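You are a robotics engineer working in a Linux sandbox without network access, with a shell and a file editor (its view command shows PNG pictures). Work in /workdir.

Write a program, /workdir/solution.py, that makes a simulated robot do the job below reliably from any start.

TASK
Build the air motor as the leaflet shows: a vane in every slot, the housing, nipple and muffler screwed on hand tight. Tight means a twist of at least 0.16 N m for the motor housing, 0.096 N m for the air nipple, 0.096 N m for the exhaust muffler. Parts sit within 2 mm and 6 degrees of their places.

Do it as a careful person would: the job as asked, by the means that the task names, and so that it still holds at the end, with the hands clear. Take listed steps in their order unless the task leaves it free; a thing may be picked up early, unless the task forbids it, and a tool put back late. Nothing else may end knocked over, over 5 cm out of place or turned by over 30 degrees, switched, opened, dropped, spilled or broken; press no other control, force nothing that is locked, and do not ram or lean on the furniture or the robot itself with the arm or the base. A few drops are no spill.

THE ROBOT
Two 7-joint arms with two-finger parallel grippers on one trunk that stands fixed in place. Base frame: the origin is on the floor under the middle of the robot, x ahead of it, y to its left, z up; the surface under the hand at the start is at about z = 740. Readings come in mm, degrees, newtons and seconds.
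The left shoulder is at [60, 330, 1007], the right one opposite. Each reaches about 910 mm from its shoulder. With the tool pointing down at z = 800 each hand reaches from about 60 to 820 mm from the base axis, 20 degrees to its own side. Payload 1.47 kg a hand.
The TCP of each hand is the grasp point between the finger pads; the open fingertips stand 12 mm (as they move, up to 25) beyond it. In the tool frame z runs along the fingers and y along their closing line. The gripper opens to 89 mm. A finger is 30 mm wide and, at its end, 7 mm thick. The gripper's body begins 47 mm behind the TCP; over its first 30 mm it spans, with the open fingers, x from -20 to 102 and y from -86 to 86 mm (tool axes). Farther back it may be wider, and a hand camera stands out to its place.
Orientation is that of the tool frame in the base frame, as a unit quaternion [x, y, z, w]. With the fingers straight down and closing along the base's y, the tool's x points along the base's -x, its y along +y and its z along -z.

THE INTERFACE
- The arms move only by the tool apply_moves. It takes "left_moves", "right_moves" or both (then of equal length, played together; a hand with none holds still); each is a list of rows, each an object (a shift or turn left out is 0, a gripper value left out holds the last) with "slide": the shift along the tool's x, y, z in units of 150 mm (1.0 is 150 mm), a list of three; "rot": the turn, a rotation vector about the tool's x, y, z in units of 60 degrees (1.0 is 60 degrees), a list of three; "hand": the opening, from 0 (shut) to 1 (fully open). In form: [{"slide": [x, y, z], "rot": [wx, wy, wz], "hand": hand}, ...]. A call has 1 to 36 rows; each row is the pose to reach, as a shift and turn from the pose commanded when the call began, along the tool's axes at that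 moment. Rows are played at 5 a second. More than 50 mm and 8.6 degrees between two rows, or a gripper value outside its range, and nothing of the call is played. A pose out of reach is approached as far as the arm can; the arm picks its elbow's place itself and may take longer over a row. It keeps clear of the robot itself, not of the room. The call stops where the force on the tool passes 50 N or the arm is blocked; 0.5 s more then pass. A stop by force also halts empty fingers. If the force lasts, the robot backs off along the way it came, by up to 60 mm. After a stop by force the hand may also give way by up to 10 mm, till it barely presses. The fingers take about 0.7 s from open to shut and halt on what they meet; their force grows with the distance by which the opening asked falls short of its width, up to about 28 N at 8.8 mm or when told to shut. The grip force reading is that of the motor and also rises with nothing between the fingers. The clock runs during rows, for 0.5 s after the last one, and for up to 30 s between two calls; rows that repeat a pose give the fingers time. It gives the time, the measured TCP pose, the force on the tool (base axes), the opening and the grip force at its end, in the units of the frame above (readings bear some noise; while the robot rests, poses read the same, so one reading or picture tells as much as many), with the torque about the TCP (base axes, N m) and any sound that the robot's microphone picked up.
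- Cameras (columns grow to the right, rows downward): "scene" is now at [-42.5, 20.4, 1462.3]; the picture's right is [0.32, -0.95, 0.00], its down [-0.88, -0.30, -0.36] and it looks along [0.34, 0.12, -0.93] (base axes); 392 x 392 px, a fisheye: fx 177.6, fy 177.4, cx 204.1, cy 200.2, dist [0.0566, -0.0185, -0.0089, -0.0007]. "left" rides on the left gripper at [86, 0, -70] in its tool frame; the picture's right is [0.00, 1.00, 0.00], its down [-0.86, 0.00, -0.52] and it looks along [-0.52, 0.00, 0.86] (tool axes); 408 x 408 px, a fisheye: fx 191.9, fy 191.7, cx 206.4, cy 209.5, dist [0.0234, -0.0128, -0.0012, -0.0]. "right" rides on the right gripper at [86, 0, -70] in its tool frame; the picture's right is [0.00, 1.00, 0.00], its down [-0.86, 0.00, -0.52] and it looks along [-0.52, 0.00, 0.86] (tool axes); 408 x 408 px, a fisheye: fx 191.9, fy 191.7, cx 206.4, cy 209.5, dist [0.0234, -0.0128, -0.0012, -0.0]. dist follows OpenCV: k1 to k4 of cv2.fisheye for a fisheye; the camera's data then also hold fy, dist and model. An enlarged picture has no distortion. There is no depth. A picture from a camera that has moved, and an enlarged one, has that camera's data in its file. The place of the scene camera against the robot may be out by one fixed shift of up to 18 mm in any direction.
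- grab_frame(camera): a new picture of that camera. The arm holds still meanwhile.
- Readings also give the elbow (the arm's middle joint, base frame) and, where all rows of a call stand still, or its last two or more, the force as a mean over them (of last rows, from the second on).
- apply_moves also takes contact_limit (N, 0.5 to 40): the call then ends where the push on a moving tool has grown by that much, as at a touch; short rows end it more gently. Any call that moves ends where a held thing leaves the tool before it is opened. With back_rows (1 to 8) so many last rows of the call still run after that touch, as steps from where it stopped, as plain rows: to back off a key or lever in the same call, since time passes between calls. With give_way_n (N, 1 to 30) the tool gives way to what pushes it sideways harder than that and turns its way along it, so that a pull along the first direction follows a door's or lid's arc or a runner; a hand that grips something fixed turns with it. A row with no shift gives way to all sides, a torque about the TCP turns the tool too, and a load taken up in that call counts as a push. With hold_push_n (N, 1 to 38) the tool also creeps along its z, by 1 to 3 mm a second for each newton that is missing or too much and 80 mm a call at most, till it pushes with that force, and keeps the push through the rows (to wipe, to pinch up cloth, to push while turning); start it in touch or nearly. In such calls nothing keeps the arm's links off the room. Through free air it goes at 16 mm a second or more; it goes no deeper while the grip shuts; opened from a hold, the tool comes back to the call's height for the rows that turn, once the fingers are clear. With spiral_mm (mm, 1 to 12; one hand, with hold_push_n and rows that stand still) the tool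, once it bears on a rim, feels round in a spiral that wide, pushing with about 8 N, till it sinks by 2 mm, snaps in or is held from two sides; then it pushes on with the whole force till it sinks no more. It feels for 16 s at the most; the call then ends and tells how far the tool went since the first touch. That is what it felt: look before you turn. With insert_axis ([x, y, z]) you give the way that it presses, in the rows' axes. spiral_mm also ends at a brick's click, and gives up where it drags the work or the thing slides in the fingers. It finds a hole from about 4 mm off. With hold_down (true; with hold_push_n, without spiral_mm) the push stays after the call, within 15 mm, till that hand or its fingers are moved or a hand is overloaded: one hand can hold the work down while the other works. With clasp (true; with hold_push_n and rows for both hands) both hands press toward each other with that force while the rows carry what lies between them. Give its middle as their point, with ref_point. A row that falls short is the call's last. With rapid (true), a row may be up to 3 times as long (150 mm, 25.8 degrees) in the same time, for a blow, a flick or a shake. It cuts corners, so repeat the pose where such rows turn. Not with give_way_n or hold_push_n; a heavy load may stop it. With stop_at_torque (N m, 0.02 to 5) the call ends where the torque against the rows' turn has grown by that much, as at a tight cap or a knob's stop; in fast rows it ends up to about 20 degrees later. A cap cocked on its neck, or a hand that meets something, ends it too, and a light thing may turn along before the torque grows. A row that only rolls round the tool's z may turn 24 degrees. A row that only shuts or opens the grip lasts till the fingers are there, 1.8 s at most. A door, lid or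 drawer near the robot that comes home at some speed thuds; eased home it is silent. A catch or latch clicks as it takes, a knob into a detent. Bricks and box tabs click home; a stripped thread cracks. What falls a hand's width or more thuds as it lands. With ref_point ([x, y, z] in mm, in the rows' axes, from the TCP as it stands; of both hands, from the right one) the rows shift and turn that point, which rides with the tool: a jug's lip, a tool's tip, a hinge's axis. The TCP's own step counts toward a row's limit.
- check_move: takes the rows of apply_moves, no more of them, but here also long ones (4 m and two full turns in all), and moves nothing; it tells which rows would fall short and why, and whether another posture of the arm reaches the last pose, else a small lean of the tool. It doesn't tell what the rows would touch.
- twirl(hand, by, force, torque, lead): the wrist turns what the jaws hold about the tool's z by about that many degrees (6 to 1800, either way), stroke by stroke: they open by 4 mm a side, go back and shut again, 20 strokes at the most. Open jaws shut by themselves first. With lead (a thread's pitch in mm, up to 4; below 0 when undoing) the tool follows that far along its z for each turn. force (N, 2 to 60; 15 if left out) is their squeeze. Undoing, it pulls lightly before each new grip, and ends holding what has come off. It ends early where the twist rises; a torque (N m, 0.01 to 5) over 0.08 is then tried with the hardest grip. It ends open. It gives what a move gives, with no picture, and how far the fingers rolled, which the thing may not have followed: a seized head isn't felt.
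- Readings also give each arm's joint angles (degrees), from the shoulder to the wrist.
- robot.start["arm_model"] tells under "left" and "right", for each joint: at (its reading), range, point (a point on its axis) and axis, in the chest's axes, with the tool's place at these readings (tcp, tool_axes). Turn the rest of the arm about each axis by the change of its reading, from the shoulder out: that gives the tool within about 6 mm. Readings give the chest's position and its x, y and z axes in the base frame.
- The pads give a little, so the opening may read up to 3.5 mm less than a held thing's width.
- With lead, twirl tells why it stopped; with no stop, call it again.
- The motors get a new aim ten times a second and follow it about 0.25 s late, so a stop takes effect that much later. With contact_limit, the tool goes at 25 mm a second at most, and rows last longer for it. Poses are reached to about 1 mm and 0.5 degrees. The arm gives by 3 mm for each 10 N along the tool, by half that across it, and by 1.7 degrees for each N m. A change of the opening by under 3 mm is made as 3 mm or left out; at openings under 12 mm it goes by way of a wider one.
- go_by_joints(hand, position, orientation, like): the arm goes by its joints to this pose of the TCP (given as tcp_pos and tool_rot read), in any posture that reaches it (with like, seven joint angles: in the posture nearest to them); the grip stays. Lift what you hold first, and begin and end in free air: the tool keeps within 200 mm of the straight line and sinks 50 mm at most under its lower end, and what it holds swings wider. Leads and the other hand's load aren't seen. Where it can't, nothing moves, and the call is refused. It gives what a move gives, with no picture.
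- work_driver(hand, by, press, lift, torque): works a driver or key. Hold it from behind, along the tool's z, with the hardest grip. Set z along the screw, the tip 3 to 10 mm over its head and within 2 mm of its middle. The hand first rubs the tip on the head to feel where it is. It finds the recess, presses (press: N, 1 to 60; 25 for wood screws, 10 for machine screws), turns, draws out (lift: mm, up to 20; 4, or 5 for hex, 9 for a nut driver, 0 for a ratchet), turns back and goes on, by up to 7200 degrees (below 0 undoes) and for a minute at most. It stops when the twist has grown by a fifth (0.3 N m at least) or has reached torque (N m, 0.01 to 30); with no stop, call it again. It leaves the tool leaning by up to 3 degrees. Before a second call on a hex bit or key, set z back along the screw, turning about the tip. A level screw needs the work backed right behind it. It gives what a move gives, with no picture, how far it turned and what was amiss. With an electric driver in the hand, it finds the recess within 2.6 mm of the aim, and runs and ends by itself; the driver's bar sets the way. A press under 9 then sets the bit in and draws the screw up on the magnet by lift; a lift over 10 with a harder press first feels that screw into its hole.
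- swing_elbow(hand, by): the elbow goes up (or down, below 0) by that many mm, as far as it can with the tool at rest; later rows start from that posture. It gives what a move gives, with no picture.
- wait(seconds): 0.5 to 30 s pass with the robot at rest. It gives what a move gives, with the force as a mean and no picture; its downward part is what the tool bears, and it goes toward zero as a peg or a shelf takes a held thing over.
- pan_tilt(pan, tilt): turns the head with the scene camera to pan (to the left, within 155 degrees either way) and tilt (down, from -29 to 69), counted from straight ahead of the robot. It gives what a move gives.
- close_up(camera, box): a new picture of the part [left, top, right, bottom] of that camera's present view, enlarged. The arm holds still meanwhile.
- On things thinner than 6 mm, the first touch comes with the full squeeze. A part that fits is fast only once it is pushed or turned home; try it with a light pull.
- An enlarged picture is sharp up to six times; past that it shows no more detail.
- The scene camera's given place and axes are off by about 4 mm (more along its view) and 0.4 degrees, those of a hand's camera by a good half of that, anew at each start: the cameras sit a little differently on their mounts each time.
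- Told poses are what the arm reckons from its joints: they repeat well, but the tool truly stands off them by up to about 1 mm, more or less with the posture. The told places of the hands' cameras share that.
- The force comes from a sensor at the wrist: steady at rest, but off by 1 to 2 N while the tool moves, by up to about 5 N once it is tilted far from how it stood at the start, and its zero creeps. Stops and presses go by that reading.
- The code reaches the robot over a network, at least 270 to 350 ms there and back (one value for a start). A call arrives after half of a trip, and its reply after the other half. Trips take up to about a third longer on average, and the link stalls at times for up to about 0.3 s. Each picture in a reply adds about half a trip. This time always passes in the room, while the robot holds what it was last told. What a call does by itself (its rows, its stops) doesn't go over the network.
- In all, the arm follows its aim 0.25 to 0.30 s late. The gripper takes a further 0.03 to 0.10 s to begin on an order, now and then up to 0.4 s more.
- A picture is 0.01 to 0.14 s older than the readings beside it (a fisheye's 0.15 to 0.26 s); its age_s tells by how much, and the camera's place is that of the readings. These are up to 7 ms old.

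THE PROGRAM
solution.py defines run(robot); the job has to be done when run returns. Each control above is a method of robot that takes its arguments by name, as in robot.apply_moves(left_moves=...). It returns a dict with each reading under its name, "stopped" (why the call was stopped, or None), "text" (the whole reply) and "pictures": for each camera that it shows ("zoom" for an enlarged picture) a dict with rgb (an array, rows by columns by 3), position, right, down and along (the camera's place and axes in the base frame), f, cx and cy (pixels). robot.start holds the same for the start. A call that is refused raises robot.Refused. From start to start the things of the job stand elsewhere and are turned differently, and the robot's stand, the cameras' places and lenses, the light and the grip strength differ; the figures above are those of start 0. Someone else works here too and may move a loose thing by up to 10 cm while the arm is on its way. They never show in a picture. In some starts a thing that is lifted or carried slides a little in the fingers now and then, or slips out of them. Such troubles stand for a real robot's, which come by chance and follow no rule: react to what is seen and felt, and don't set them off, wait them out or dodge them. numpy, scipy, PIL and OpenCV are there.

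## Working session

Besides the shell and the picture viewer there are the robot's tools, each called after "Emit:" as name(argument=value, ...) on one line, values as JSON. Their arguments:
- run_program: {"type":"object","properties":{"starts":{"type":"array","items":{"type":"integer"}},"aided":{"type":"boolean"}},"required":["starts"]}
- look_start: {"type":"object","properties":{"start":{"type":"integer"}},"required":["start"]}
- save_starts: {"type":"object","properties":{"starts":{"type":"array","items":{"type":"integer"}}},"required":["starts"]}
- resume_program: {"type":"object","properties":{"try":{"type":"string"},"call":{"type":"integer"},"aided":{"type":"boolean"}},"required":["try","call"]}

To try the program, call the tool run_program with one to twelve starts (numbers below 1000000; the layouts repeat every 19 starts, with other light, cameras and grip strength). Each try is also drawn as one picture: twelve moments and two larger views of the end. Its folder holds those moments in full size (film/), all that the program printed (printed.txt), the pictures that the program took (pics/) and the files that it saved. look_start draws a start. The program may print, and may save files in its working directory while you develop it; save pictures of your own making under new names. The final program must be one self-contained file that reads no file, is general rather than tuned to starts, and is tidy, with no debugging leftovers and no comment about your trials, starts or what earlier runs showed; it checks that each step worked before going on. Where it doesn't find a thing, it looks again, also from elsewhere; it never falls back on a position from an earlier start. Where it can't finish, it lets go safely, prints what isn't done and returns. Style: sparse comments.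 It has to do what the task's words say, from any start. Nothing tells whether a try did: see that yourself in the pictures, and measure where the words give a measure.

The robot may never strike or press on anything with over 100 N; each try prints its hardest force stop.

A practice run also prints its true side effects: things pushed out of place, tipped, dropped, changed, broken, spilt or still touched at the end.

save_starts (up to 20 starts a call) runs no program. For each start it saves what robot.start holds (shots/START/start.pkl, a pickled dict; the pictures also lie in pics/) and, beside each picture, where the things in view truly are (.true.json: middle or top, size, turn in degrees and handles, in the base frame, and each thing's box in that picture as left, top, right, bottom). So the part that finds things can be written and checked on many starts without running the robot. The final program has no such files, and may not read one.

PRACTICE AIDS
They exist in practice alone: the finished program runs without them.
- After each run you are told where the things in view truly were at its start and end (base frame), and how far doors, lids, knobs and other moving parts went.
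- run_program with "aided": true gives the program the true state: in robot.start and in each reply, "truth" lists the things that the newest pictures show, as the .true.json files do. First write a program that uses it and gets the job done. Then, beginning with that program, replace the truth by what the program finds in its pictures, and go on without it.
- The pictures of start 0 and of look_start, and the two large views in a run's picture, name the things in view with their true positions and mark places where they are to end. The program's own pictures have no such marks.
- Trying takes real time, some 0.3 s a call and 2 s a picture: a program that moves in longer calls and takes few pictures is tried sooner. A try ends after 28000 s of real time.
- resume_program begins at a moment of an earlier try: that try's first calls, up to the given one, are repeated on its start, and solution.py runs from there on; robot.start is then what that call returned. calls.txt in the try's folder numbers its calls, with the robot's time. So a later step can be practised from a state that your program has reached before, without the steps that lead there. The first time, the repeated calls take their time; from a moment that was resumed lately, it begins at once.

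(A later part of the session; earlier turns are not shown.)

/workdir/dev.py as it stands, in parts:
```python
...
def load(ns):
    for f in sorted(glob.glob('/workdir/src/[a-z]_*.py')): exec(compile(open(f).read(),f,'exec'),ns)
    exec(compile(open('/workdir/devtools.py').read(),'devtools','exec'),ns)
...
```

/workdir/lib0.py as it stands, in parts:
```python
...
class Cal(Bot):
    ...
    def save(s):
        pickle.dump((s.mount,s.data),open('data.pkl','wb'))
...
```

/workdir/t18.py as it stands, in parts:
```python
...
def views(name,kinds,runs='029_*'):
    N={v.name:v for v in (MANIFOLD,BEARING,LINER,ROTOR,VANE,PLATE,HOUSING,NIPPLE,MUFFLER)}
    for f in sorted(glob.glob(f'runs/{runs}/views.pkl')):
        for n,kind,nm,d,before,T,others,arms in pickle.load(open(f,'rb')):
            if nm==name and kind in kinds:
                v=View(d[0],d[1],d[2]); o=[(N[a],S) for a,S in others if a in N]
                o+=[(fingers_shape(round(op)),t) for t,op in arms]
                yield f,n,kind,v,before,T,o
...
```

```bash
cd /workdir && grep -n "==" runs/045_start79/log.txt | head; sed -n '55,175p' runs/045_start79/log.txt | cut -c1-220
```

```text
1:[0 0s] ===== 0 finding the parts [  39.  -14.  -14. -153.] [ 107.  -37.  -86. -154.]
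11:[42 78s] ===== 1 first bearing [-19.  33.  38. -71.] [ -24.  -42.   -2. -115.]
36:[86 162s] ===== 2 liner [ -45.  -44.   14. -127.] [ -2.  61.  48. -50.]
56:[106 197s] ===== 3 rotor [ -45.  -44.   14. -127.] [ -1.  59.  47. -51.]
[106 197s] SEAT liner 33.92 34.0
[106 197s] ===== 3 rotor [ -45.  -44.   14. -127.] [ -1.  59.  47. -51.]
[106 197s] STATE 
[106 197s] plan rotor right [535.37 -59.97 819.01] h-89.6 z(-0.0,0.0) [692.78 -71.70 844.81] h-90.0 z(-0.1,0.1)
[110 208s] see rotor 0.77 [535.79 -60.44 739.99] h31.3 z(-0.0,-0.0) d [ 0.42 -0.48 -0.01] r [ 0. -0.  1.]
[112 213s] down off [-0.19 -0.65 -0.5 ] [-0.1 -0.1 -0.2] F [-0.1 -0.3 -0.1] 
[114 216s] grip off [ 0.11 -0.55  0.4 ] [-0.1 -0.1 -0.2] F [-0.7  0.1  0. ] 9.5 
[116 218s] STOP stopped in row 5 (right hand): the held thing left the tool; the commanded pose is now the measured one
[116 219s] TROUBLE the right arm stopped on its way: stopped in row 5 (right hand): the held thing left the tool; the commanded pose is now the measured one
[121 228s] confirm rotor 0.48 [644.02 -81.81 785.64] h-112.1 z(-48.8,4.1) d [ 66.1  -15.71  45.64] r [  57.1 -111.5  -37.3]
[122 228s] confirm rotor 0.37 [528.23 -61.35 756.60] h79.5 z(53.7,-7.8) d [-7.54 -1.05 16.6 ] r [54.4 53.1 64.5]
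[123 228s] confirm rotor 0.26 [463.92 -172.53 807.65] h82.9 z(56.5,-1.8) d [-12.    -6.43  67.65] r [99.7 55.3 83.3]
[124 228s] confirm rotor 0.39 [682.99 -71.75 794.13] h-95.5 z(-54.5,4.9) d [ 23.07 -27.65  54.13] r [ 77.6 -86.7 -62.7]
[125 228s] confirm rotor 0.30 [700.81 -211.02 784.86] h156.6 z(4.2,52.8) d [ -9.12 -56.92  44.86] r [ -53.  -124.   -85.5]
[126 228s] confirm rotor 0.25 [706.54 -124.01 769.30] h-0.0 z(-12.6,-48.5) d [-19.39  34.09  29.3 ] r [ 56.9 -22.3  12.3]
[137 283s] inspect rotor 0.39 [561.50 -63.77 759.34] h75.6 z(55.3,-14.8) seed [644.02 -81.81 785.64]
[149 306s] inspect rotor 0.24 [615.82 -62.89 786.05] h102.5 z(53.8,11.3) seed [682.99 -71.75 794.13]
[153 320s] confirm rotor 0.32 [528.64 -68.10 750.26] h88.5 z(50.2,-4.0) d [-41.37   1.72  10.26] r [52.5 43.2 82.1]
[154 320s] confirm rotor 0.31 [527.91 -63.16 752.14] h101.0 z(49.7,-5.6) d [-7.86 -2.87 12.14] r [ 64.7  30.6 103.6]
[155 320s] confirm rotor 0.38 [608.57 -37.25 746.02] h116.0 z(43.7,2.4) d [-49.44   4.57   6.02] r [ 52.6  30.3 116.7]
[156 320s] confirm rotor 0.35 [498.48 -209.50 789.32] h-95.3 z(-57.0,3.2) d [ 26.47 -37.68  49.32] r [ 53.5 -84.6 -53.2]
[157 320s] confirm rotor 0.31 [688.95 -209.95 790.55] h172.7 z(3.7,53.6) d [-23.06 -54.13  50.55] r [ -17.1 -144.2 -100.9]
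[158 320s] confirm rotor 0.28 [715.99 -358.54 776.87] h127.4 z(31.7,5.3) d [-44.02 -20.71  36.87] r [ 35.7  23.6 127.4]
[169 376s] inspect rotor 0.22 [615.52 -45.64 787.46] h86.8 z(55.3,-1.5) seed [608.57 -37.25 746.02]
[173 389s] confirm rotor 0.24 [707.18 -221.23 769.53] h99.1 z(54.8,-0.3) d [-39.33 -28.72  29.53] r [ 74.4  43.  100.2]
[174 389s] confirm rotor 0.29 [737.66 -325.78 777.03] h-92.0 z(-57.0,2.7) d [11.16 12.73 37.03] r [ 58.2 -70.9 -67.2]
[175 389s] confirm rotor 0.25 [570.90 -584.90 788.93] h-179.9 z(-0.0,44.1) d [  8.4  -48.39  48.93] r [ -0.1 162.9  76.6]
[176 389s] confirm rotor 0.24 [691.10 -509.19 745.21] h-2.0 z(0.0,-44.1) d [30.6  27.33  5.21] r [50.3  1.4 -2.9]
[177 389s] confirm rotor 0.26 [783.23 -507.00 747.95] h18.2 z(0.2,-44.0) d [ 8.73 29.51  7.95] r [ 49.2 -11.7  25.3]
[180 425s] confirm rotor 0.45 [562.14 -61.40 766.82] h75.2 z(55.0,-14.5) d [-31.64   8.19  26.82] r [81.9 62.6 55.7]
[181 425s] confirm rotor 0.35 [525.74 -50.01 777.57] h64.8 z(52.7,-12.9) d [-10.03  10.28  37.57] r [112.4  45.6  70.3]
[182 425s] confirm rotor 0.37 [520.47 -67.56 753.60] h-88.3 z(-48.0,-0.3) d [38.7  22.04 13.6 ] r [ 43.1 -44.9 -79.3]
[183 425s] confirm rotor 0.29 [696.35 -72.27 793.76] h-81.2 z(-56.4,-8.5) d [ 0.58  3.32 53.76] r [ 67.2 -60.1 -63.7]
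[184 425s] confirm rotor 0.28 [713.10 -219.81 779.67] h170.9 z(0.6,56.0) d [-32.67 -52.21  39.67] r [ -38.2 -120.   -96.7]
[185 425s] confirm rotor 0.23 [776.35 -368.89 750.92] h91.6 z(50.7,-0.1) d [-11.42  -9.29  10.92] r [50.3 47.3 83.2]
[196 480s] inspect rotor 0.39 [562.07 -63.70 758.79] h75.7 z(55.2,-15.1) seed [562.14 -61.4  766.82]
[208 505s] inspect rotor 0.12 [446.14 -81.71 769.05] h89.2 z(57.0,-3.2) seed [520.47 -67.56 753.6 ]
[212 520s] confirm rotor 0.36 [478.62 173.19 750.09] h-102.2 z(-43.0,8.1) d [-3.84 12.36 10.09] r [ 37.1 -43.  -95.6]
[213 520s] confirm rotor 0.39 [482.49 252.44 742.69] h-72.8 z(-42.8,3.3) d [-1.96 -8.38  2.69] r [ 23.4 -45.3 -59.5]
[214 520s] confirm rotor 0.26 [766.64 254.90 755.51] h-80.1 z(-56.4,-10.1) d [28.19 36.08 15.51] r [ 71.5 -66.4 -56.4]
[217 545s] confirm rotor 0.41 [522.08 -81.86 754.49] h-70.9 z(-47.6,-0.5) d [38.22  1.5  14.49] r [ 29.1 -50.7 -53.5]
[218 545s] confirm rotor 0.46 [526.90 -50.71 782.42] h68.8 z(52.8,-11.0) d [-8.87  9.58 42.42] r [108.9  52.9  67.6]
[219 545s] confirm rotor 0.58 [563.52 -58.04 767.18] h68.6 z(54.4,-16.7) d [-28.34  11.32  27.18] r [102.2  35.5  78.2]
[220 545s] confirm rotor 0.35 [455.76 21.25 754.09] h-14.1 z(-14.0,-55.6) d [-26.11  44.6   14.09] r [ 83.6 -34.   12.6]
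[221 545s] confirm rotor 0.34 [696.88 -64.29 817.59] h-82.2 z(-56.4,-7.6) d [ 1.01 11.07 77.59] r [ 66.6 -59.9 -65.1]
[222 545s] confirm rotor 0.38 [717.47 -135.65 765.16] h-0.6 z(-1.5,-53.5) d [-26.39  33.7   25.16] r [69.  -2.5  0.9]
[234 607s] inspect rotor 0.30 [525.24 -55.08 767.65] h75.8 z(55.2,-14.2) seed [526.9  -50.71 782.42]
[238 625s] confirm rotor 0.48 [555.21 -74.00 773.69] h77.8 z(54.5,-2.2) d [-24.43  -1.25  33.69] r [107.2  59.3  76.5]
[239 625s] confirm rotor 0.33 [514.55 -62.99 753.79] h85.4 z(57.0,-3.9) d [-21.22  -2.7   13.79] r [61.1 68.1 60.4]
[240 625s] confirm rotor 0.35 [627.17 59.04 777.54] h-77.3 z(-56.5,-7.7) d [25.54 35.8  37.54] r [ 40.6 -75.7 -33.1]
[241 625s] confirm rotor 0.39 [614.90 -114.57 746.69] h164.4 z(12.1,49.5) d [-34.73 -35.81   6.69] r [  7.3  86.2 140.3]
[242 625s] confirm rotor 0.33 [427.73 -144.53 759.17] h32.3 z(29.8,-48.1) d [-49.91  28.23  19.17] r [95.2 30.1 20.9]
[254 678s] inspect rotor 0.41 [561.75 -63.46 758.64] h76.0 z(55.4,-14.5) seed [555.21 -74.   773.69]
[266 702s] inspect rotor 0.25 [645.67 -79.55 758.45] h-85.8 z(-54.4,6.3) seed [ 614.9  -114.57  746.69]
[270 719s] confirm rotor 0.62 [650.00 -81.46 778.58] h-93.1 z(-54.7,3.0) d [ 66.12 -21.81  38.58] r [ 80.2 -84.2 -62.6]
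[271 719s] confirm rotor 0.36 [514.99 -55.29 768.96] h80.0 z(56.4,-10.0) d [-20.78   5.    28.96] r [73.  59.6 63.9]
[272 719s] confirm rotor 0.38 [426.37 5.61 751.19] h40.0 z(32.7,-45.8) d [-43.51  11.26  11.19] r [81.8  9.2 48.4]
[273 719s] confirm rotor 0.49 [678.69 -67.65 820.42] h-109.8 z(-54.7,15.1) d [30.82 -8.   80.42] r [ 41.1 -95.7 -56.5]
[274 719s] confirm rotor 0.26 [442.79 56.28 741.81] h48.1 z(13.2,-29.5) d [-27.09 -14.07   1.81] r [35.5 -1.3 50.9]
[275 719s] confirm rotor 0.43 [700.63 -55.59 817.04] h-54.5 z(-48.6,-29.9) d [ 9.53 -8.58 43.04] r [ 57.5 -62.8 -17.7]
[287 779s] inspect rotor 0.26 [618.27 -60.32 781.11] h101.8 z(52.8,9.7) seed [678.69 -67.65 820.42]
[291 794s] confirm rotor 0.49 [519.65 150.84 760.86] h-85.8 z(-49.0,-4.1) d [43.19 -5.87 20.86] r [ 48.  -43.3 -78. ]
[292 794s] confirm rotor 0.27 [749.90 271.48 769.16] h-50.9 z(-40.9,-39.3) d [23.44 38.78 29.16] r [ 77.  -61.1 -11.6]
[293 794s] confirm rotor 0.36 [632.26 271.29 775.19] h-77.4 z(-55.2,-5.6) d [ 31.8  -17.42  35.19] r [ 45.1 -64.2 -49.5]
[304 827s] inspect rotor 0.15 [504.78 170.36 756.53] h-72.7 z(-46.7,-18.4) seed [519.65 150.84 760.86]
[308 842s] confirm rotor 0.48 [650.63 -59.11 771.38] h-97.6 z(-56.7,3.0) d [67.62  4.55 31.38] r [ 48.5 -89.6 -46.3]
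[309 842s] confirm rotor 0.41 [526.63 -63.26 763.45] h79.4 z(56.2,-10.5) d [-9.14 -2.97 23.45] r [71.6 58.4 63.6]
[310 842s] confirm rotor 0.32 [509.60 -32.06 750.56] h-90.3 z(-54.0,-0.2) d [ 38.59 -16.4   10.56] r [ 55.8 -53.9 -78.7]
[311 842s] confirm rotor 0.19 [516.83 -138.68 767.65] h13.3 z(-9.1,-34.3) d [33.82 24.97 27.65] r [ 34.9 -16.   18.7]
[312 842s] confirm rotor 0.34 [702.41 6.11 779.17] h-29.7 z(-29.2,-49.3) d [ 8.86 64.26 23.17] r [ 75.1 -47.1   2.3]
[313 842s] confirm rotor 0.29 [764.84 -181.12 765.45] h-95.3 z(-57.0,5.3) d [ 27.83 -23.46  25.45] r [ 65.3 -70.5 -75.3]
[324 896s] inspect rotor 0.40 [562.19 -61.20 763.41] h73.5 z(55.3,-14.7) seed [650.63 -59.11 771.38]
[336 920s] inspect rotor 0.29 [526.19 -62.02 774.75] h80.5 z(56.5,-9.6) seed [526.63 -63.26 763.45]
[340 933s] confirm rotor 0.51 [554.58 -73.64 770.37] h85.7 z(54.5,-4.4) d [-34.23   3.    30.37] r [83.6 78.5 56.7]
[341 933s] confirm rotor 0.37 [514.56 -63.12 769.81] h82.0 z(56.8,-7.6) d [-21.21  -2.83  29.81] r [92.  46.8 83.9]
[342 933s] confirm rotor 0.27 [660.76 -73.18 805.47] h25.3 z(23.5,-52.2) d [-24.05  71.47  65.47] r [90.3 -2.3 40.6]
[343 933s] confirm rotor 0.24 [512.30 -508.53 757.53] h-79.8 z(-54.1,-0.0) d [25.5  12.11 17.53] r [ 37.8 -63.4 -53.3]
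[344 933s] confirm rotor 0.26 [675.20 -493.39 747.17] h23.9 z(-0.0,-36.5) d [-5.61 29.25  7.17] r [ 38.7 -10.4  28.7]
[347 969s] confirm rotor 0.35 [509.21 -258.37 749.68] h-63.5 z(-46.2,-0.4) d [33.15 30.03  9.68] r [ 23.8 -50.  -46.1]
[348 969s] confirm rotor 0.25 [689.97 -512.62 752.07] h0.0 z(0.0,-49.7) d [11.91 33.78 12.07] r [60.1  0.   0. ]
[349 969s] confirm rotor 0.25 [779.10 -510.82 754.83] h16.2 z(0.2,-49.6) d [11.04 35.58 14.83] r [ 58.6 -15.5  27.3]
[349 969s] TROUBLE the rotor is not to be seen
[352 992s] confirm rotor 0.48 [644.50 -94.60 784.90] h-96.7 z(-49.7,8.1) d [ 65.87 -28.03  44.9 ] r [ 88.5 -94.9 -61.2]
[353 992s] confirm rotor 0.35 [527.51 -58.05 759.08] h99.1 z(54.1,-4.2) d [-8.26  2.24 19.08] r [ 77.6  34.8 103.9]
[354 992s] confirm rotor 0.26 [420.36 -136.75 761.94] h84.6 z(56.4,0.3) d [-54.26  29.82  21.94] r [99.3 58.7 83.2]
[355 992s] confirm rotor 0.41 [681.89 -72.29 797.60] h-97.8 z(-54.0,5.1) d [ 21.26 -29.72  57.6 ] r [ 72.9 -91.1 -58.3]
[356 992s] confirm rotor 0.29 [686.08 -121.21 768.37] h-0.2 z(-14.0,-49.8) d [-16.55  35.36  28.37] r [ 59.1 -26.6  15.2]
[357 992s] confirm rotor 0.26 [706.15 -124.31 769.07] h-0.3 z(-11.3,-48.2) d [-20.48  34.26  29.07] r [ 56.7 -19.4  10.2]
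[368 1047s] inspect rotor 0.36 [561.42 -65.84 758.17] h82.9 z(56.6,-8.2) seed [644.5 -94.6 784.9]
[380 1071s] inspect rotor 0.25 [616.60 -62.16 784.82] h104.4 z(53.5,10.5) seed [681.89 -72.29 797.6 ]
[384 1084s] confirm rotor 0.34 [528.28 -65.10 751.04] h96.3 z(51.0,-6.8) d [-42.09   3.99  11.04] r [66.3 33.1 98.4]
[385 1084s] confirm rotor 0.32 [527.96 -62.67 751.60] h100.3 z(49.7,-5.8) d [-7.81 -2.38 11.6 ] r [ 64.4  31.  102.7]
[386 1084s] confirm rotor 0.35 [606.70 -38.34 749.09] h96.9 z(45.8,3.4) d [-51.67   4.75   9.09] r [42.5 42.4 90.7]
[387 1084s] confirm rotor 0.27 [693.42 -210.53 785.02] h169.6 z(2.4,53.5) d [  1.05 -53.44  45.02] r [ -28.9 -137.1  -95.3]
[388 1084s] confirm rotor 0.26 [684.53 -207.30 794.66] h177.0 z(4.2,53.9) d [-27.84 -52.21  54.66] r [  0.  142.9 100.8]
[389 1084s] confirm rotor 0.24 [747.95 -337.62 760.51] h53.9 z(24.5,-10.2) d [-12.42  -2.53  20.51] r [21.4 18.8 51.2]
[392 1130s] confirm rotor 0.26 [792.95 -228.20 784.50] h-98.5 z(-54.8,-0.1) d [ 46.47 -36.94  44.5 ] r [ 57.5 -94.7 -42.5]
[393 1130s] confirm rotor 0.31 [571.46 -507.33 747.19] h-0.1 z(-0.0,-44.1) d [ 4.98 29.93  7.19] r [50.3 -0.  -0.1]
[394 1130s] confirm rotor 0.24 [660.99 -509.92 744.09] h20.4 z(0.2,-44.0) d [-11.49  27.34   4.09] r [ 49.1 -13.   28.1]
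[395 1130s] confirm rotor 0.25 [778.98 -508.71 745.31] h-2.0 z(0.1,-44.0) d [ 4.5  28.55  5.31] r [50.2  1.5 -2.9]
[398 1161s] confirm rotor 0.44 [560.31 -65.74 760.12] h80.4 z(56.7,-6.6) d [-31.89   2.28  20.12] r [97.1 48.5 83. ]
[399 1161s] confirm rotor 0.33 [524.65 -47.12 773.62] h77.9 z(53.6,-12.0) d [-11.12  13.18  33.62] r [86.4 71.6 51.4]
[400 1161s] confirm rotor 0.36 [522.04 -67.33 757.25] h-88.2 z(-48.0,-0.3) d [41.84 26.69 17.25] r [ 43.2 -44.9 -79.2]
[401 1161s] confirm rotor 0.23 [698.41 -132.51 794.69] h-178.1 z(-2.0,56.9) d [ -1.79 -56.5   54.69] r [   2.6 -119.3 -133.3]
[402 1161s] confirm rotor 0.27 [713.31 -219.40 779.00] h172.6 z(0.5,55.9) d [-32.89 -51.38  39.  ] r [ -32.9 -123.6  -99.5]
[403 1161s] confirm rotor 0.27 [796.24 -334.38 775.24] h-87.9 z(-54.8,0.0) d [10.04 19.63 35.24] r [ 87.7 -77.1 -65.1]
[414 1216s] inspect rotor 0.36 [561.19 -65.57 759.82] h82.5 z(56.7,-8.1) seed [560.31 -65.74 760.12]
[418 1233s] confirm rotor 0.45 [468.15 175.57 737.95] h-91.0 z(-43.7,-0.2) d [-13.61  12.94  -2.05] r [ 39.7 -38.2 -85.4]
[419 1233s] confirm rotor 0.32 [485.56 241.14 750.31] h-86.0 z(-44.3,2.5) d [ -0.2  -19.49  10.31] r [ 33.7 -43.5 -76. ]
[420 1233s] confirm rotor 0.26 [768.12 257.28 752.02] h-73.8 z(-54.8,-16.3) d [28.36 38.65 12.02] r [ 74.3 -63.  -50.3]
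[423 1255s] confirm rotor 0.58 [563.37 -58.86 767.84] h73.2 z(54.4,-16.3) d [-29.44   8.95  27.84] r [83.5 60.4 55.1]
[424 1255s] confirm rotor 0.40 [524.81 -50.32 774.28] h76.5 z(55.4,-11.8) d [-10.96   9.97  34.28] r [88.4 60.  63.2]
[425 1255s] confirm rotor 0.40 [519.68 -71.99 750.58] h-87.8 z(-47.7,-1.0) d [36.87 11.82 10.58] r [ 43.4 -44.  -79.2]
[426 1255s] confirm rotor 0.35 [463.99 21.11 752.80] h-2.4 z(-2.3,-57.2) d [-16.82  44.92  12.8 ] r [93.  -3.8  0.1]
[427 1255s] confirm rotor 0.40 [699.56 -65.88 818.01] h-89.5 z(-57.2,1.5) d [ 2.75  7.94 78.01] r [ 44.1 -78.6 -49. ]
[428 1255s] confirm rotor 0.31 [719.47 -137.21 764.57] h-7.1 z(-3.9,-50.6) d [-25.34  32.6   24.57] r [62.5  0.7 -9.1]
[440 1315s] inspect rotor 0.26 [617.53 -56.42 798.43] h96.6 z(56.7,6.3) seed [699.56 -65.88 818.01]
[444 1333s] confirm rotor 0.52 [555.49 -73.99 776.76] h76.4 z(54.2,-3.2) d [-25.1   -1.36  36.76] r [108.   58.9  74.9]
[445 1333s] confirm rotor 0.31 [514.47 -71.86 760.98] h88.4 z(57.2,-2.3) d [-21.3  -11.57  20.98] r [91.  48.7 90.9]
[446 1333s] confirm rotor 0.47 [652.72 -68.16 775.68] h-98.9 z(-55.6,1.4) d [ 4.13 14.48 35.68] r [ 54.3 -93.4 -44.2]
[447 1333s] confirm rotor 0.34 [423.51 -149.16 757.72] h35.2 z(33.3,-46.3) d [-53.09  21.47  17.72] r [94.2 25.4 31.1]
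```

```bash
cd /workdir && ls runs/045_start79 | head -30 | tr '\n' ' '; ls runs/045_start79/o1[23]*.jpg runs/045_start79/o2[157]*.jpg | tr '\n' ' '; cat t26.py; cat mont.py | head -30; cat dev.py | head -90
```

```text
calls.txt film film.png log.txt o020.jpg o021.jpg o022.jpg o025.jpg o026.jpg o027.jpg o038.jpg o042.jpg o046.jpg o053.jpg o057.jpg o070.jpg o071.jpg o073.jpg o074.jpg o081.jpg o085.jpg o086.jpg o090.jpg o097.jpg o098.jpg o100.jpg o101.jpg o105.jpg o106.jpg o110.jpg runs/045_start79/o120.jpg runs/045_start79/o121.jpg runs/045_start79/o122.jpg runs/045_start79/o123.jpg runs/045_start79/o124.jpg runs/045_start79/o125.jpg runs/045_start79/o126.jpg runs/045_start79/o137.jpg runs/045_start79/o211.jpg runs/045_start79/o212.jpg runs/045_start79/o213.jpg runs/045_start79/o214.jpg runs/045_start79/o216.jpg runs/045_start79/o217.jpg runs/045_start79/o218.jpg runs/045_start79/o219.jpg runs/045_start79/o254.jpg runs/045_start79/o270.jpg runs/045_start79/o271.jpg runs/045_start79/o272.jpg runs/045_start79/o273.jpg runs/045_start79/o274.jpg runs/045_start79/o275.jpg """replay the search for lost parts on saved views"""
from t18 import *
import sys,time
N={v.name:v for v in (MANIFOLD,BEARING,LINER,ROTOR,VANE,PLATE,HOUSING,NIPPLE,MUFFLER)}
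run=sys.argv[1]; want=[int(x) for x in sys.argv[2:]]; known=None
for n,kind,nm,d,before,T,others,arms in pickle.load(open(f'runs/{run}/views.pkl','rb')):
    sh=N[nm]
    if kind in('overview','inspect'): known=[(globals()[a],S) for a,S in others if a]
    if known is None or want and n not in want: continue
    t=time.time()
    if kind=='confirm':
        v=View(*d); v.discount(known); r=26+sh.radius/2
        S,s=recognise([v],sh,likely_poses(v,sh,spot(before),r,740,known),4,known,4); V=[v]
    elif kind=='inspect':
        V=[View(*x) for x in d]; m=middle_of(sh,before); r=14+sh.radius/5
        S,s=fullest_fit(V,sh,[recognise(V,sh,[before],r,known,12)]+[recognise(V,sh,likely_poses(v,sh,m,r,740,known),4,known,4) for v in V])
    else: continue
    print(n,kind,nm,f'{s:.2f}',show(S),f'tilt {tilt(S):.0f}','| was',show(T),f'{tilt(T):.0f}',f'{time.time()-t:.1f}s',flush=True)
    Image.fromarray(np.hstack([draw(v,[(sh,S)],1,known,f'{n} {s:.2f}') for v in V])).save(f'pics/r{n}.jpg')
import sys
from PIL import Image, ImageDraw
def mont(files,out='/workdir/pics/v.png',cols=4,size=408,rot=0):
    rows=(len(files)+cols-1)//cols
    W=Image.new('RGB',(size*cols,size*rows))
    for i,f in enumerate(files):
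        im=(Image.open(f) if isinstance(f,str) else Image.fromarray(f)).convert('RGB').rotate(rot)
        k=size/max(im.size); im=im.resize((int(im.size[0]*k),int(im.size[1]*k)),Image.LANCZOS)
        if isinstance(f,str): ImageDraw.Draw(im).text((2,2),f.split('/')[-1],fill=(255,255,0))
        W.paste(im,(size*(i%cols),size*(i//cols)))
    W.save(out)
if __name__=='__main__':
    a=sys.argv[1:]; kw={}
    while '=' in a[0]:
        k,v=a.pop(0).split('='); kw[k]=v if k=='out' else int(v)
    mont(a,**kw)
"""development helpers: load src pieces into a namespace, draw fits"""
import glob,pickle,sys,os
def source():
    return ''.join(open(f).read() for f in sorted(glob.glob('/workdir/src/[a-z]_*.py')))
def load(ns):
    for f in sorted(glob.glob('/workdir/src/[a-z]_*.py')): exec(compile(open(f).read(),f,'exec'),ns)
    exec(compile(open('/workdir/devtools.py').read(),'devtools','exec'),ns)
def load_run(ns):
    load(ns); exec(compile(open('/workdir/devrun.py').read(),'devrun','exec'),ns)
```

```bash
cd /workdir && cat src/c_vision.py; sed -n '1,197p' src/b_shapes.py | grep -n "ROTOR" 
```

```text
# ---------------------------------------------------------------- pictures

SIGHT = 0.8 + 160 * np.linspace(0, 1, 60) ** 1.6
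SIGHT_GAP = np.minimum(SIGHT / 4 - 0.5, 0.8)


class View:
    """An enlarged picture with its camera's pose."""

    def __init__(self, picture, camera, fingers=()):
        self.rgb, self.camera, self.fingers = picture['rgb'], camera, fingers
        self.f, self.centre = picture['f'], np.array([picture['cx'], picture['cy']])
        self.size = self.rgb.shape[0]
        self.image = cv2.GaussianBlur(self.rgb.astype(np.float32), (0, 0), 0.8)
        gx, gy = (cv2.Sobel(self.image, cv2.CV_32F, *d) / 8 for d in ((1, 0), (0, 1)))
        self.slope = np.sqrt((gx * gx + gy * gy).sum(2))
        self.grain = max(0.6, float(np.percentile(self.slope, 30)))
        doubled = np.dstack([(gx * gx - gy * gy).sum(2), 2 * (gx * gy).sum(2)])
        self.flow = doubled / (self.slope ** 2 + (4 * self.grain) ** 2)[..., None]
        self.flows = {0: self.flow}

    def project(self, points):
        Q = (points - spot(self.camera)) @ self.camera[:3, :3]
        return self.centre + self.f * Q[..., :2] / np.maximum(Q[..., 2:], 1)

    def on_level(self, pixels, z):
        rays = np.insert((pixels - self.centre) / self.f, 2, 1, -1) @ self.camera[:3, :3].T
        return spot(self.camera) + rays * (z - self.camera[2, 3]) / np.minimum(rays[..., 2:], -0.05)

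    def scale(self, point):
        """Pixels per mm at a point."""
        return self.f / max(30, (point - spot(self.camera)) @ self.camera[:3, 2])

    def shows(self, pixels, margin=3):
        return ((pixels > margin) & (pixels < self.size - 1 - margin)).all(-1)

    @cached_property
    def colours(self):
        """How much each pixel has of each colour, judged against the grey of the bench."""
        logs = np.log(self.image + 6)
        grey = np.ptp(logs, axis=2) < 0.35
        r, g, b = np.moveaxis(logs - (np.median(logs[grey], 0) if grey.any() else 0), 2, 0)
        plain = cv2.erode((abs(r - b) < 0.3).astype(np.uint8), np.ones((5, 5)))
        steel = np.clip(self.slope / (10 * self.grain) - 0.4, 0, 1) * plain
        masks = {'red': (r - g > 0.2) & (r - g > 2 * (g - b)), 'steel': steel, 'blue and steel': (b - r > 0.18) + 0.6 * steel,
                 'brass': (g - b > 0.25) & (r - g < 0.7),
                 'brown': (r - b > 0.3) & (r - g > 0.12) & (r - g < 2.5 * (g - b) + 0.3),
                 'umber': (r - g > 0.37) & (abs(g - b - 0.7 * (r - g)) < 0.4 * (r - g)),
                 'bright': np.clip(2.5 * g, 0, 1) * plain, 'dark': np.clip(-1.5 * g - 0.2, 0, 1) * plain}
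        return {name: mask.astype(np.float32) for name, mask in masks.items()}

    @cached_property
    def mask(self):
        """1 for the pixels that searches go by: those that no finger covers."""
        mask = np.ones(self.slope.shape, np.uint8)
        for points in self.fingers:
            cv2.fillConvexPoly(mask, cv2.convexHull(self.project(points).astype(np.int32)), 0)
        return cv2.erode(mask, np.ones((9, 9)))

    def discount(self, things):
        """Blanks the edges that the things account for."""
        for shape, T in things:
            for pixel in self.project(apply(T, self.edges(shape, T, things)[:, :3])).astype(int).tolist():
                cv2.circle(self.mask, pixel, round(1.2 * self.scale(spot(T))), 0, -1)
        self.flows = {0: self.flow * self.mask[..., None]}

    def share(self, colour, points):
        """The share of the points that have the colour."""
        pixels = self.project(np.asarray(points))[None]
        return float((sample(self.colours[colour], pixels) * self.shows(pixels)).mean())

    def blurred_flow(self, blur):
        blur = round(blur * 2) / 2
        if blur not in self.flows:
            self.flows[blur] = cv2.GaussianBlur(self.flow * self.mask[..., None], (0, 0), blur)
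        return self.flows[blur]

    def unhidden(self, points, things, gap=SIGHT_GAP):
        """Which points have a free line of sight past the things."""
        sight = points[:, None] + unit(spot(self.camera) - points)[:, None] * SIGHT[:, None]
        clear = np.ones(len(points), bool)
        for shape, T in things:
            near = clear & (norm(points - spot(T), axis=1) < shape.radius + shape.height + SIGHT[-1])
            if near.any() and shape.solids:
                clear[near] = (shape.distance(apply(inv(T), sight[near])) > gap).all(1)
        return clear

    def edges(self, shape, T, others=(), most=9999):
        """The shape's edge points (and directions) that nothing hides; of those that coincide, only one."""
        rows = shape.outline(apply(inv(T), spot(self.camera)))
        stride = 1 + len(rows) // most
        rows = rows[::stride]
        rows = rows[self.shows(self.project(apply(T, rows[:, :3])), -20)]
        rows = rows[self.unhidden(apply(T, rows[:, :3]), [(shape, T)], -0.25)]
        cells = np.round(self.project(apply(T, rows[:, :3])) / (0.8 * stride * self.scale(spot(T))))
        rows = rows[np.unique(cells @ (1, 9999), return_index=True)[1]]
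        return rows[self.unhidden(apply(T, rows[:, :3]), others)]

    def trace(self, rows, T):
        """Edge points in the base frame, their pixels and the edges' normals in the picture."""
        points = apply(T, rows[:, :3])
        pixels = self.project(points)
        along = unit(self.project(points + 0.1 * rows[:, 3:] @ T[:3, :3].T) - pixels)
        return points, pixels, along[:, ::-1] * [1, -1]

    def nearest_edges(self, pixels, normals, reach):
        """Offset along each normal to the best edge in reach, and whether there is one."""
        steps = np.arange(-math.ceil(reach) - 1, math.ceil(reach) + 1.1, 0.5)
        across = pixels[:, None] + steps[:, None] * normals[:, None]
        along = (normals[:, ::-1] * [1, -1])[:, None]
        profile = sum(sample(self.image, across + k * along) for k in (-2, -1, 0, 1, 2)) / 5
        g, steps = norm(profile[:, 2:] - profile[:, :-2], axis=2), steps[2:-2]
        a, b, c = g[:, :-2], g[:, 1:-1], g[:, 2:]
        worth = np.where((b > a) & (b >= c) & (b > 2.5 * self.grain), np.sqrt(b) * np.exp(-(steps / reach) ** 2), 0)
        best = np.arange(len(pixels)), worth.argmax(1)
        a, b, c = a[best], b[best], c[best]
        offsets = steps[best[1]] + 0.25 * (a - c) / np.minimum(a - 2 * b + c, -1e-6)
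        return offsets, (worth[best] > 0) & self.shows(pixels)

    def match(self, rows, T, shifts=np.zeros((1, 3)), blur=0.0):
        """How well the picture's edges run along the model's (-1 to 1), for each shift of it."""
        points, _, normals = self.trace(rows, T)
        pixels = self.project(points + shifts[:, None])
        doubled = np.c_[normals[:, 0] ** 2 - normals[:, 1] ** 2, 2 * normals.prod(1)]
        return ((sample(self.blurred_flow(blur), pixels) * doubled).sum(2) * self.shows(pixels)).mean(1)


def sample(image, pixels):
    pixels = pixels.astype(np.float32)
    return cv2.remap(image, pixels[..., 0], pixels[..., 1], cv2.INTER_LINEAR, borderMode=cv2.BORDER_REPLICATE)


def fit(views, shape, T, spread, others=(), reach=2.0, prior=None, axes=np.eye(3)):
    """Pose that lays the shape's edges on the pictures' edges, and how well they agree.

    spread says how far (along and about the given axes) the shape's middle may lie from the prior pose."""
    prior = T if prior is None else prior
    middle = Z * shape.height / 2
    frame = np.kron(np.eye(2), axes)
    stiffness = frame @ np.diag(1 / np.square(spread)) @ frame.T
    for k, part in enumerate((1, 0.7, 0.5, 0.35, 0.25, 0.15, 0, 0)):
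        if k in (0, 3, 6):
            seen = [(view, view.edges(shape, T, others)) for view in views]
            seen = [(view, rows) for view, rows in seen if len(rows) > 8]
        if not seen:
            return T, 0.0
        centre, slopes, misses, widths = apply(T, middle), [], [], []
        for view, rows in seen:
            points, pixels, normals = view.trace(rows, T)
            width = float(np.clip(part * reach * view.scale(centre), 2, 30))
            offsets, found = view.nearest_edges(pixels, normals, width)
            g = np.stack([((view.project(points + 0.01 * e) - pixels) * normals).sum(1) * 100 for e in np.eye(3)], 1)
            slopes.append(np.c_[g, np.radians(np.cross(points - centre, g))][found])
            misses.append(offsets[found])
            widths.append(np.full(found.sum(), width / 3))
        J, miss, width = np.vstack(slopes), np.concatenate(misses), np.concatenate(widths)
        off = np.r_[centre - apply(prior, middle), turn_of(T @ inv(prior))]
        step = np.zeros(6)
        for _ in range(4):
            weight = 25 / (len(miss) + 30) / (1 + ((miss - J @ step) / width) ** 2)
            step = np.linalg.solve(J.T @ (weight[:, None] * J) + stiffness, J.T @ (weight * miss) - stiffness @ off)
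        T = pose(centre + step[:3]) @ turn(step[3:]) @ pose(-centre) @ T
    return T, float(np.mean([view.match(rows, T)[0] for view, rows in seen]))


def best_fit(fits):
    return max(fits, key=lambda item: item[1])


def search(views, shape, guesses, shifts, others=(), blur=1.0, keep=3):
    """The best few of the guessed poses, each at its best shift."""
    found = []
    for T in guesses:
        seen = [(view, view.edges(shape, T, others, 250)) for view in views]
        scores = [view.match(rows, T, shifts, blur * view.scale(spot(T))) * math.sqrt(len(rows))
                  for view, rows in seen if len(rows) > 12]
        if scores:
            found.append((sum(scores).max(), pose(shifts[sum(scores).argmax()]) @ T))
    return [T for _, T in sorted(found, key=lambda item: -item[0])[:keep]]


def disc(radius, step):
    points = grid(*[np.arange(-(radius // step), radius // step + 1) * step] * 2, [0])
    return points[norm(points, axis=1) <= radius]


def locate(view, shape, guesses, radius, spread, others=()):
    """Pose and score of a shape that stands within radius of one of the guesses."""
    step = max(0.6, radius / 14)
    starts = search([view], shape, guesses, disc(radius, step), others, step / 2) + guesses[:1]
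    return best_fit([fit([view], shape, T, spread, others, 0.6 + step) for T in starts] + [(guesses[0], 0.0)])
82:DECK, BOSS, ROTOR_SEAT, PIN_TOP, PIN_X, PORT_X = 22.0, 34.0, 26.6, 74.8, 24.65, 66.15
141:ROTOR = rotor_shape()
```

```bash
cd /workdir && R=runs/045_start79; python3 mont.py cols=3 size=440 $R/o120.jpg $R/o121.jpg $R/o219.jpg $R/o270.jpg $R/o180.jpg $R/o110.jpg && python3 mont.py cols=1 size=1320 out=pics/w.png $R/o137.jpg; python3 - <<'E'
from PIL import Image
im=Image.open('/workdir/runs/045_start79/o137.jpg'); print(im.size); im.save('/workdir/pics/w.png')
E
sed -n '1,145p' src/b_shapes.py
```

```text
(1224, 408)


# ---------------------------------------------------------------- shapes

def largest(*values):
    return reduce(np.maximum, values)


class Shape:
    """A thing in its own frame: solids for sight lines and clearance, edges for finding it in pictures."""

    def __init__(self, name, height=0.0, radius=0.0, period=360):
        self.name, self.height, self.radius, self.period = name, height, radius, period
        self.solids, self.flanks, self.edges = [], [], []

    def tube(self, r, z0, z1, bore=-99, x=0.0, bore_x=0.0, outlined=True):
        self.solids.append(lambda a, b, c: largest(np.hypot(a - x, b) - r, bore - np.hypot(a - bore_x, b), z0 - c, c - z1))
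        if outlined:
            self.flanks.append((x, r, z0, r, z1))
        return self

    def lathe(self, *profile):
        radii, levels = zip(*profile)
        self.solids.append(lambda a, b, c: largest(np.hypot(a, b) - np.interp(c, levels, radii), levels[0] - c, c - levels[-1]))
        self.flanks += [(0, *low, *high) for low, high in zip(profile, profile[1:])]
        for k, (r, z) in enumerate(profile):
            if r > min(radii) or k in (0, len(profile) - 1):
                self.ring(z, r)
        return self

    def block(self, xs, ys, zs):
        self.solids.append(lambda a, b, c: largest(xs[0] - a, a - xs[1], ys[0] - b, b - ys[1], zs[0] - c, c - zs[1]))
        return self

    def hexagon(self, across, z0, z1, levels):
        self.solids.append(lambda a, b, c: largest(np.maximum(abs(b), abs(a) * 0.866 + abs(b) * 0.5) - across / 2,
                                                   z0 - c, c - z1))
        corners = [turn(Z * 60 * k)[:3, 0] * across / math.sqrt(3) for k in range(7)]
        for a, b in zip(corners, corners[1:]):
            for z in levels:
                self.line(a + Z * z, b + Z * z)
            self.line(a + Z * z0, a + Z * z1)
        return self

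    def ring(self, z, *radii, x=0.0):
        for r in radii:
            a = np.linspace(0, 2 * np.pi, int(14 + 3 * r), endpoint=False)
            self.edges.append(np.c_[x + r * np.cos(a), r * np.sin(a), z + 0 * a, -np.sin(a), np.cos(a), 0 * a])
        return self

    def line(self, a, b, step=1.3):
        self.edges.append(line(a, b, step))
        return self

    @cached_property
    def hull(self):
        return np.vstack(self.edges)[:, :3]

    def distance(self, points):
        return reduce(np.minimum, [solid(*np.moveaxis(points, -1, 0)) for solid in self.solids])

    def outline(self, eye):
        """Points and directions of all edges, with the flanks of round solids as seen from eye."""
        rows = list(self.edges)
        for x, r0, z0, r1, z1 in self.flanks:
            d = eye - X * x
            lean = (r0 + (r1 - r0) * (d[2] - z0) / (z1 - z0)) / (norm(d[:2]) + 1e-6)
            for side in (-1, 1) if abs(lean) < 0.9 else ():
                out = turn(Z * (heading(d) + side * math.degrees(math.acos(lean))))[:3, 0]
                rows.append(line(X * x + out * r0 + Z * z0, X * x + out * r1 + Z * z1, 0.7 + r0 / 15))
        return np.vstack(rows)


def line(a, b, step):
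    a, b = np.array(a, float), np.array(b, float)
    n = max(1, int(norm(b - a) / step))
    along = (np.arange(n)[:, None] + 1) / (n + 1)
    return np.c_[a + along * (b - a), np.tile(unit(b - a), (n, 1))]


# Heights above the manifold's foot; its x axis points to the dowel pin and the red IN port.
DECK, BOSS, ROTOR_SEAT, PIN_TOP, PIN_X, PORT_X = 22.0, 34.0, 26.6, 74.8, 24.65, 66.15


def manifold_shape():
    s = Shape('manifold', BOSS, 86).block((-82, 82), (-33, 33), (0, DECK))
    s.tube(29, DECK, BOSS, bore=13.1, outlined=False).tube(1.9, BOSS, PIN_TOP, x=PIN_X)
    s.ring(BOSS - 0.35, 28.62, 14.2)
    for k in (-1, 1):
        s.ring(DECK, 13.15, 7.9, x=k * PORT_X)
        s.line((-77, k * 32.85, DECK), (77, k * 32.85, DECK), 2.5).line((k * 81.9, -28, DECK), (k * 81.9, 28, DECK), 2.5)
    return s


def rotor_shape():
    s = Shape('rotor', 79.5, 20, 60).tube(5, 0, 7.6, outlined=False).tube(20, 7.6, 43.1).tube(4.9, 43.1, 78.3)
    s.ring(79.5, 3.6).ring(7.8, 19.95).ring(0, 4.2)
    for k in range(6):
        T = turn(Z * 60 * k)
        s.line(*apply(T, [(9, -1.85, 43.05), (9, 1.85, 43.05)]), 0.9)
        for y in (-1.85, 1.85):
            s.line(*apply(T, [(9, y, 43.05), (19.6, y, 43.05)]), 1.0)
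        a = np.radians(np.linspace(10, 50, 8) + 60 * k)
        s.edges.append(np.c_[19.93 * np.cos(a), 19.93 * np.sin(a), 43.05 + 0 * a, -np.sin(a), np.cos(a), 0 * a])
    return s


def vane_shape():
    s = Shape('vane', 35.6, 5.2, 180).block((-5, 5), (-1.5, 1.5), (0, 35.6))
    for k, z in product((-1, 1), (0, 35.6)):
        s.line((-5, 1.5 * k, z), (5, 1.5 * k, z), 0.9).line((5 * k, -1.5, z), (5 * k, 1.5, z), 0.5)
    for x, y in product((-5, 5), (-1.5, 1.5)):
        s.line((x, y, 0), (x, y, 35.6))
    return s


def fitting_shape(name, *top):
    s = Shape(name, top[-1][1], 10, 60).lathe((5.1, 0), (6.2, 1.2), (6.2, 8.8)).lathe(*top)
    return s.hexagon(17.05, 8.8, 20.1, (9.67, 19.35))


def rack_shape(long, wide, high):
    s = Shape('rack', high, long + 5, 180).block((-wide, wide), (-long, long), (0, high))
    for k in (-1, 1):
        s.line((k * wide, -long, high), (k * wide, long, high), 4).line((-wide, k * long, high), (wide, k * long, high))
    return s


def stand_shape(setback, lean):
    """The room that a leaflet stand takes behind the front edge of its foot."""
    s = Shape('stand', 0, 500).line((0, -150, 0), (0, 150, 0), 3).block((0, 200), (-260, 260), (0, 4))
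    s.solids.append(lambda a, b, c: largest((setback + lean * c - a) / math.hypot(1, lean), abs(b) - 260, c - 270))
    return s


MANIFOLD = manifold_shape()
BEARING = (Shape('bearing', 8, 13, 0).tube(13, 0, 8, bore=5)
           .ring(8, 12.71, 11.04, 6.92, 5.26).ring(0.23, 13).ring(0, 11.04, 6.92, 5.26))
LINER = (Shape('liner', 36, 29.1).tube(29.05, 0, 36, bore=23.4, bore_x=-3.06).ring(36, 2.69, x=PIN_X)
         .ring(35.84, 29.05).ring(35.62, 23.42, x=-3.06).ring(0.16, 29.05).ring(0.38, 23.42, x=-3.06))
ROTOR = rotor_shape()
VANE = vane_shape()
PLATE = (Shape('end plate', 14.2, 29.1).tube(29, 0, 6, bore=5.4, outlined=False)
         .tube(17, 6, 13.4, bore=13.1).tube(16.3, 13, 14.2, bore=14.1, outlined=False)
         .ring(5.71, 29.07).ring(6, 5.9).ring(14.3, 16.21, 14.18).ring(6, 2.68, x=PIN_X).ring(0.35, 29.05, 5.9))
```

View /workdir/pics/v.png

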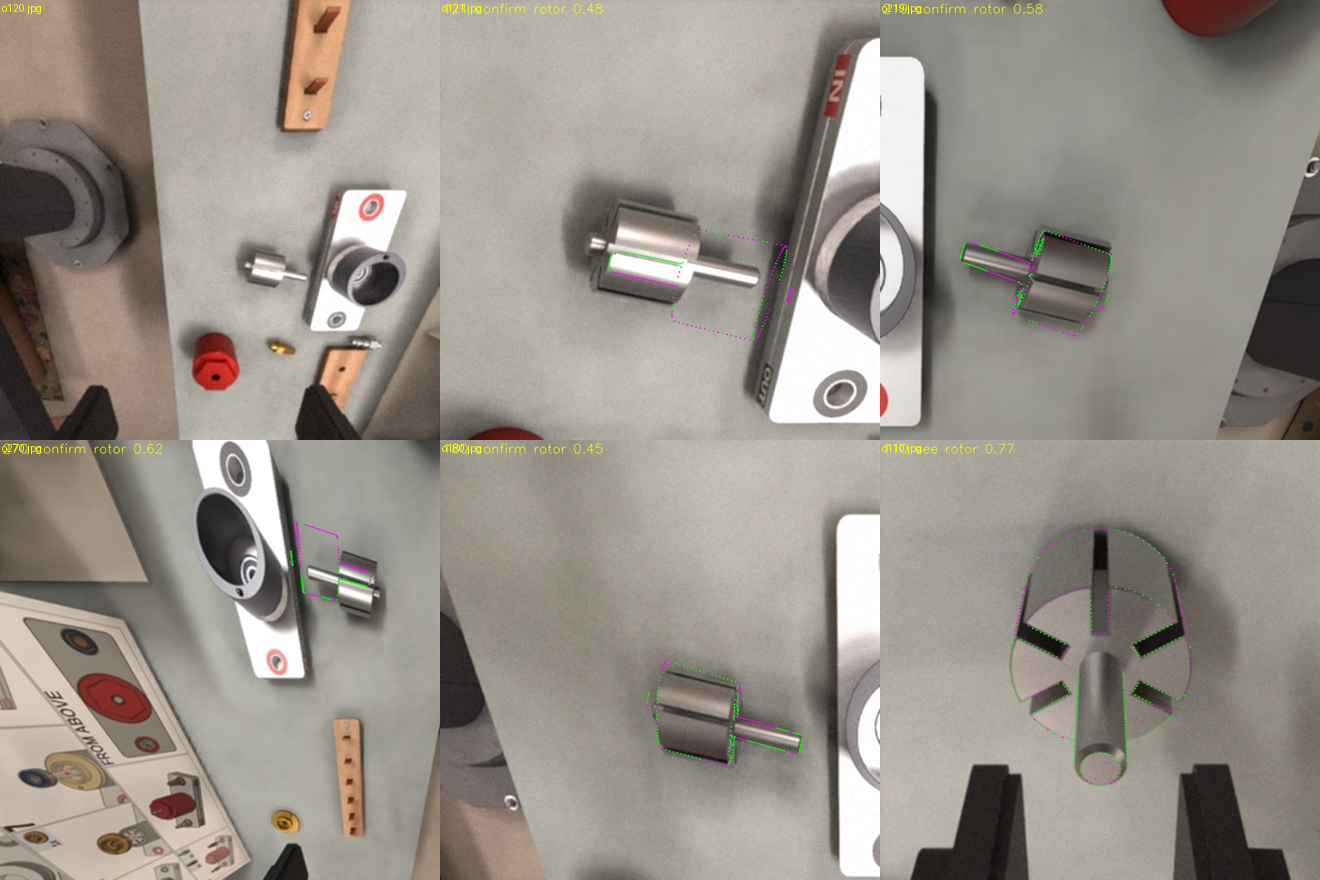

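View /workdir/pics/w.png

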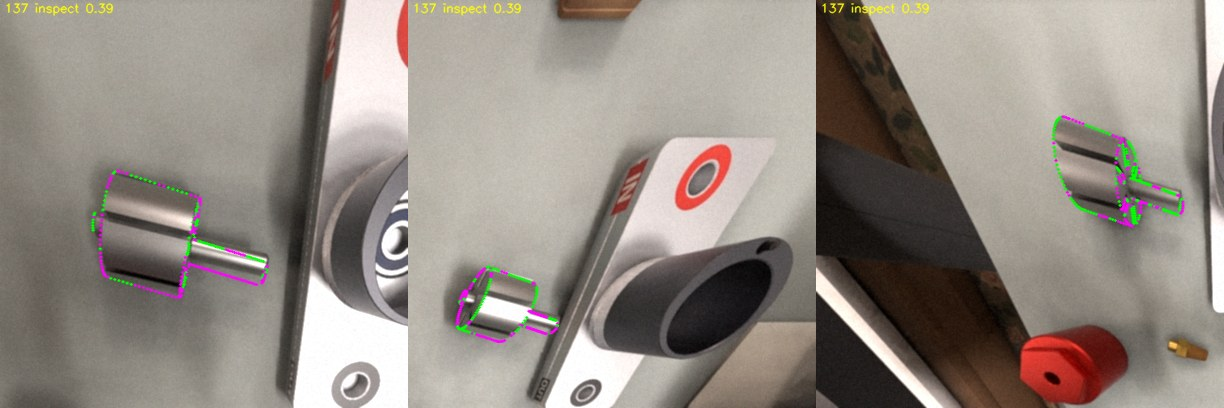

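```bash
cd /workdir && cp -r src old/src_i && cat t18.py | head -30 && cat ed.py && python3 - <<'E'
import glob,pickle,collections
c=collections.Counter()
for f in sorted(glob.glob('/workdir/runs/04[0-9]_*/views.pkl'))+sorted(glob.glob('/workdir/runs/03[5-9]_*/views.pkl')):
    try: L=pickle.load(open(f,'rb'))
    except Exception as e: print(f,e); continue
    k=collections.Counter(x[1] for x in L if x[2]=='rotor')
    if k.get('inspect'): print(f,dict(k))
E
```

```text
import dev; dev.load(globals())
import glob
def views(name,kinds,runs='029_*'):
    N={v.name:v for v in (MANIFOLD,BEARING,LINER,ROTOR,VANE,PLATE,HOUSING,NIPPLE,MUFFLER)}
    for f in sorted(glob.glob(f'runs/{runs}/views.pkl')):
        for n,kind,nm,d,before,T,others,arms in pickle.load(open(f,'rb')):
            if nm==name and kind in kinds:
                v=View(d[0],d[1],d[2]); o=[(N[a],S) for a,S in others if a in N]
                o+=[(fingers_shape(round(op)),t) for t,op in arms]
                yield f,n,kind,v,before,T,o
if __name__=='__main__':
    G=[]
    for f,n,kind,v,before,T,o in views('end plate',('see',)):
        if before[2,3]>800: G.append([[v],before,(1,1,0.2,.2,.2,3),o])
        elif norm(spot(T)-spot(before))<4: G.append([[v],T,(3,3,0.4,.2,.2,3),o])
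    print(len(G))
    def build(p): return (Shape('end plate', 14.2, 28.9).tube(28.8, 0, 6, bore=5.4, outlined=False)
         .tube(17, 6, 13.4, bore=13.1).tube(16.2, 13, 14.2, bore=14, outlined=False)
         .ring(p['z1'], p['r1']).ring(6,p['r2']).ring(p['z3'], p['r3'], p['r4']).ring(6, 2.68, x=PIN_X).ring(p['z0'], p['r0']).ring(0,5.9))
    tune(build,dict(z1=6,r1=28.52,r2=5.9,z3=14.2,r3=16.13,r4=14.09,z0=0,r0=28.6),G,['r1','r2','z3','r3','r4','r0','z0'],(1,.6,.4))
    for g in G: print(show(g[1]))
def sub(p,a,b):
    p='/workdir/src/'+p; s=open(p).read(); assert s.count(a)==1,(p,s.count(a),a); open(p,'w').write(s.replace(a,b))
def cut(p,start,end,new):
    p='/workdir/src/'+p; s=open(p).read(); a=s.index(start); b=s.index(end,a) if end else len(s); open(p,'w').write(s[:a]+new+s[b:])
/workdir/runs/041_start68/views.pkl {'confirm': 5, 'see': 21, 'overview': 1, 'inspect': 1, 'held': 2}
/workdir/runs/043_start75/views.pkl {'confirm': 6, 'see': 23, 'overview': 1, 'inspect': 1, 'held': 2}
/workdir/runs/045_start79/views.pkl {'confirm': 120, 'see': 1, 'overview': 24, 'inspect': 25}
/workdir/runs/045_start83/views.pkl {'confirm': 2, 'see': 25, 'overview': 1, 'inspect': 1, 'held': 2}
```

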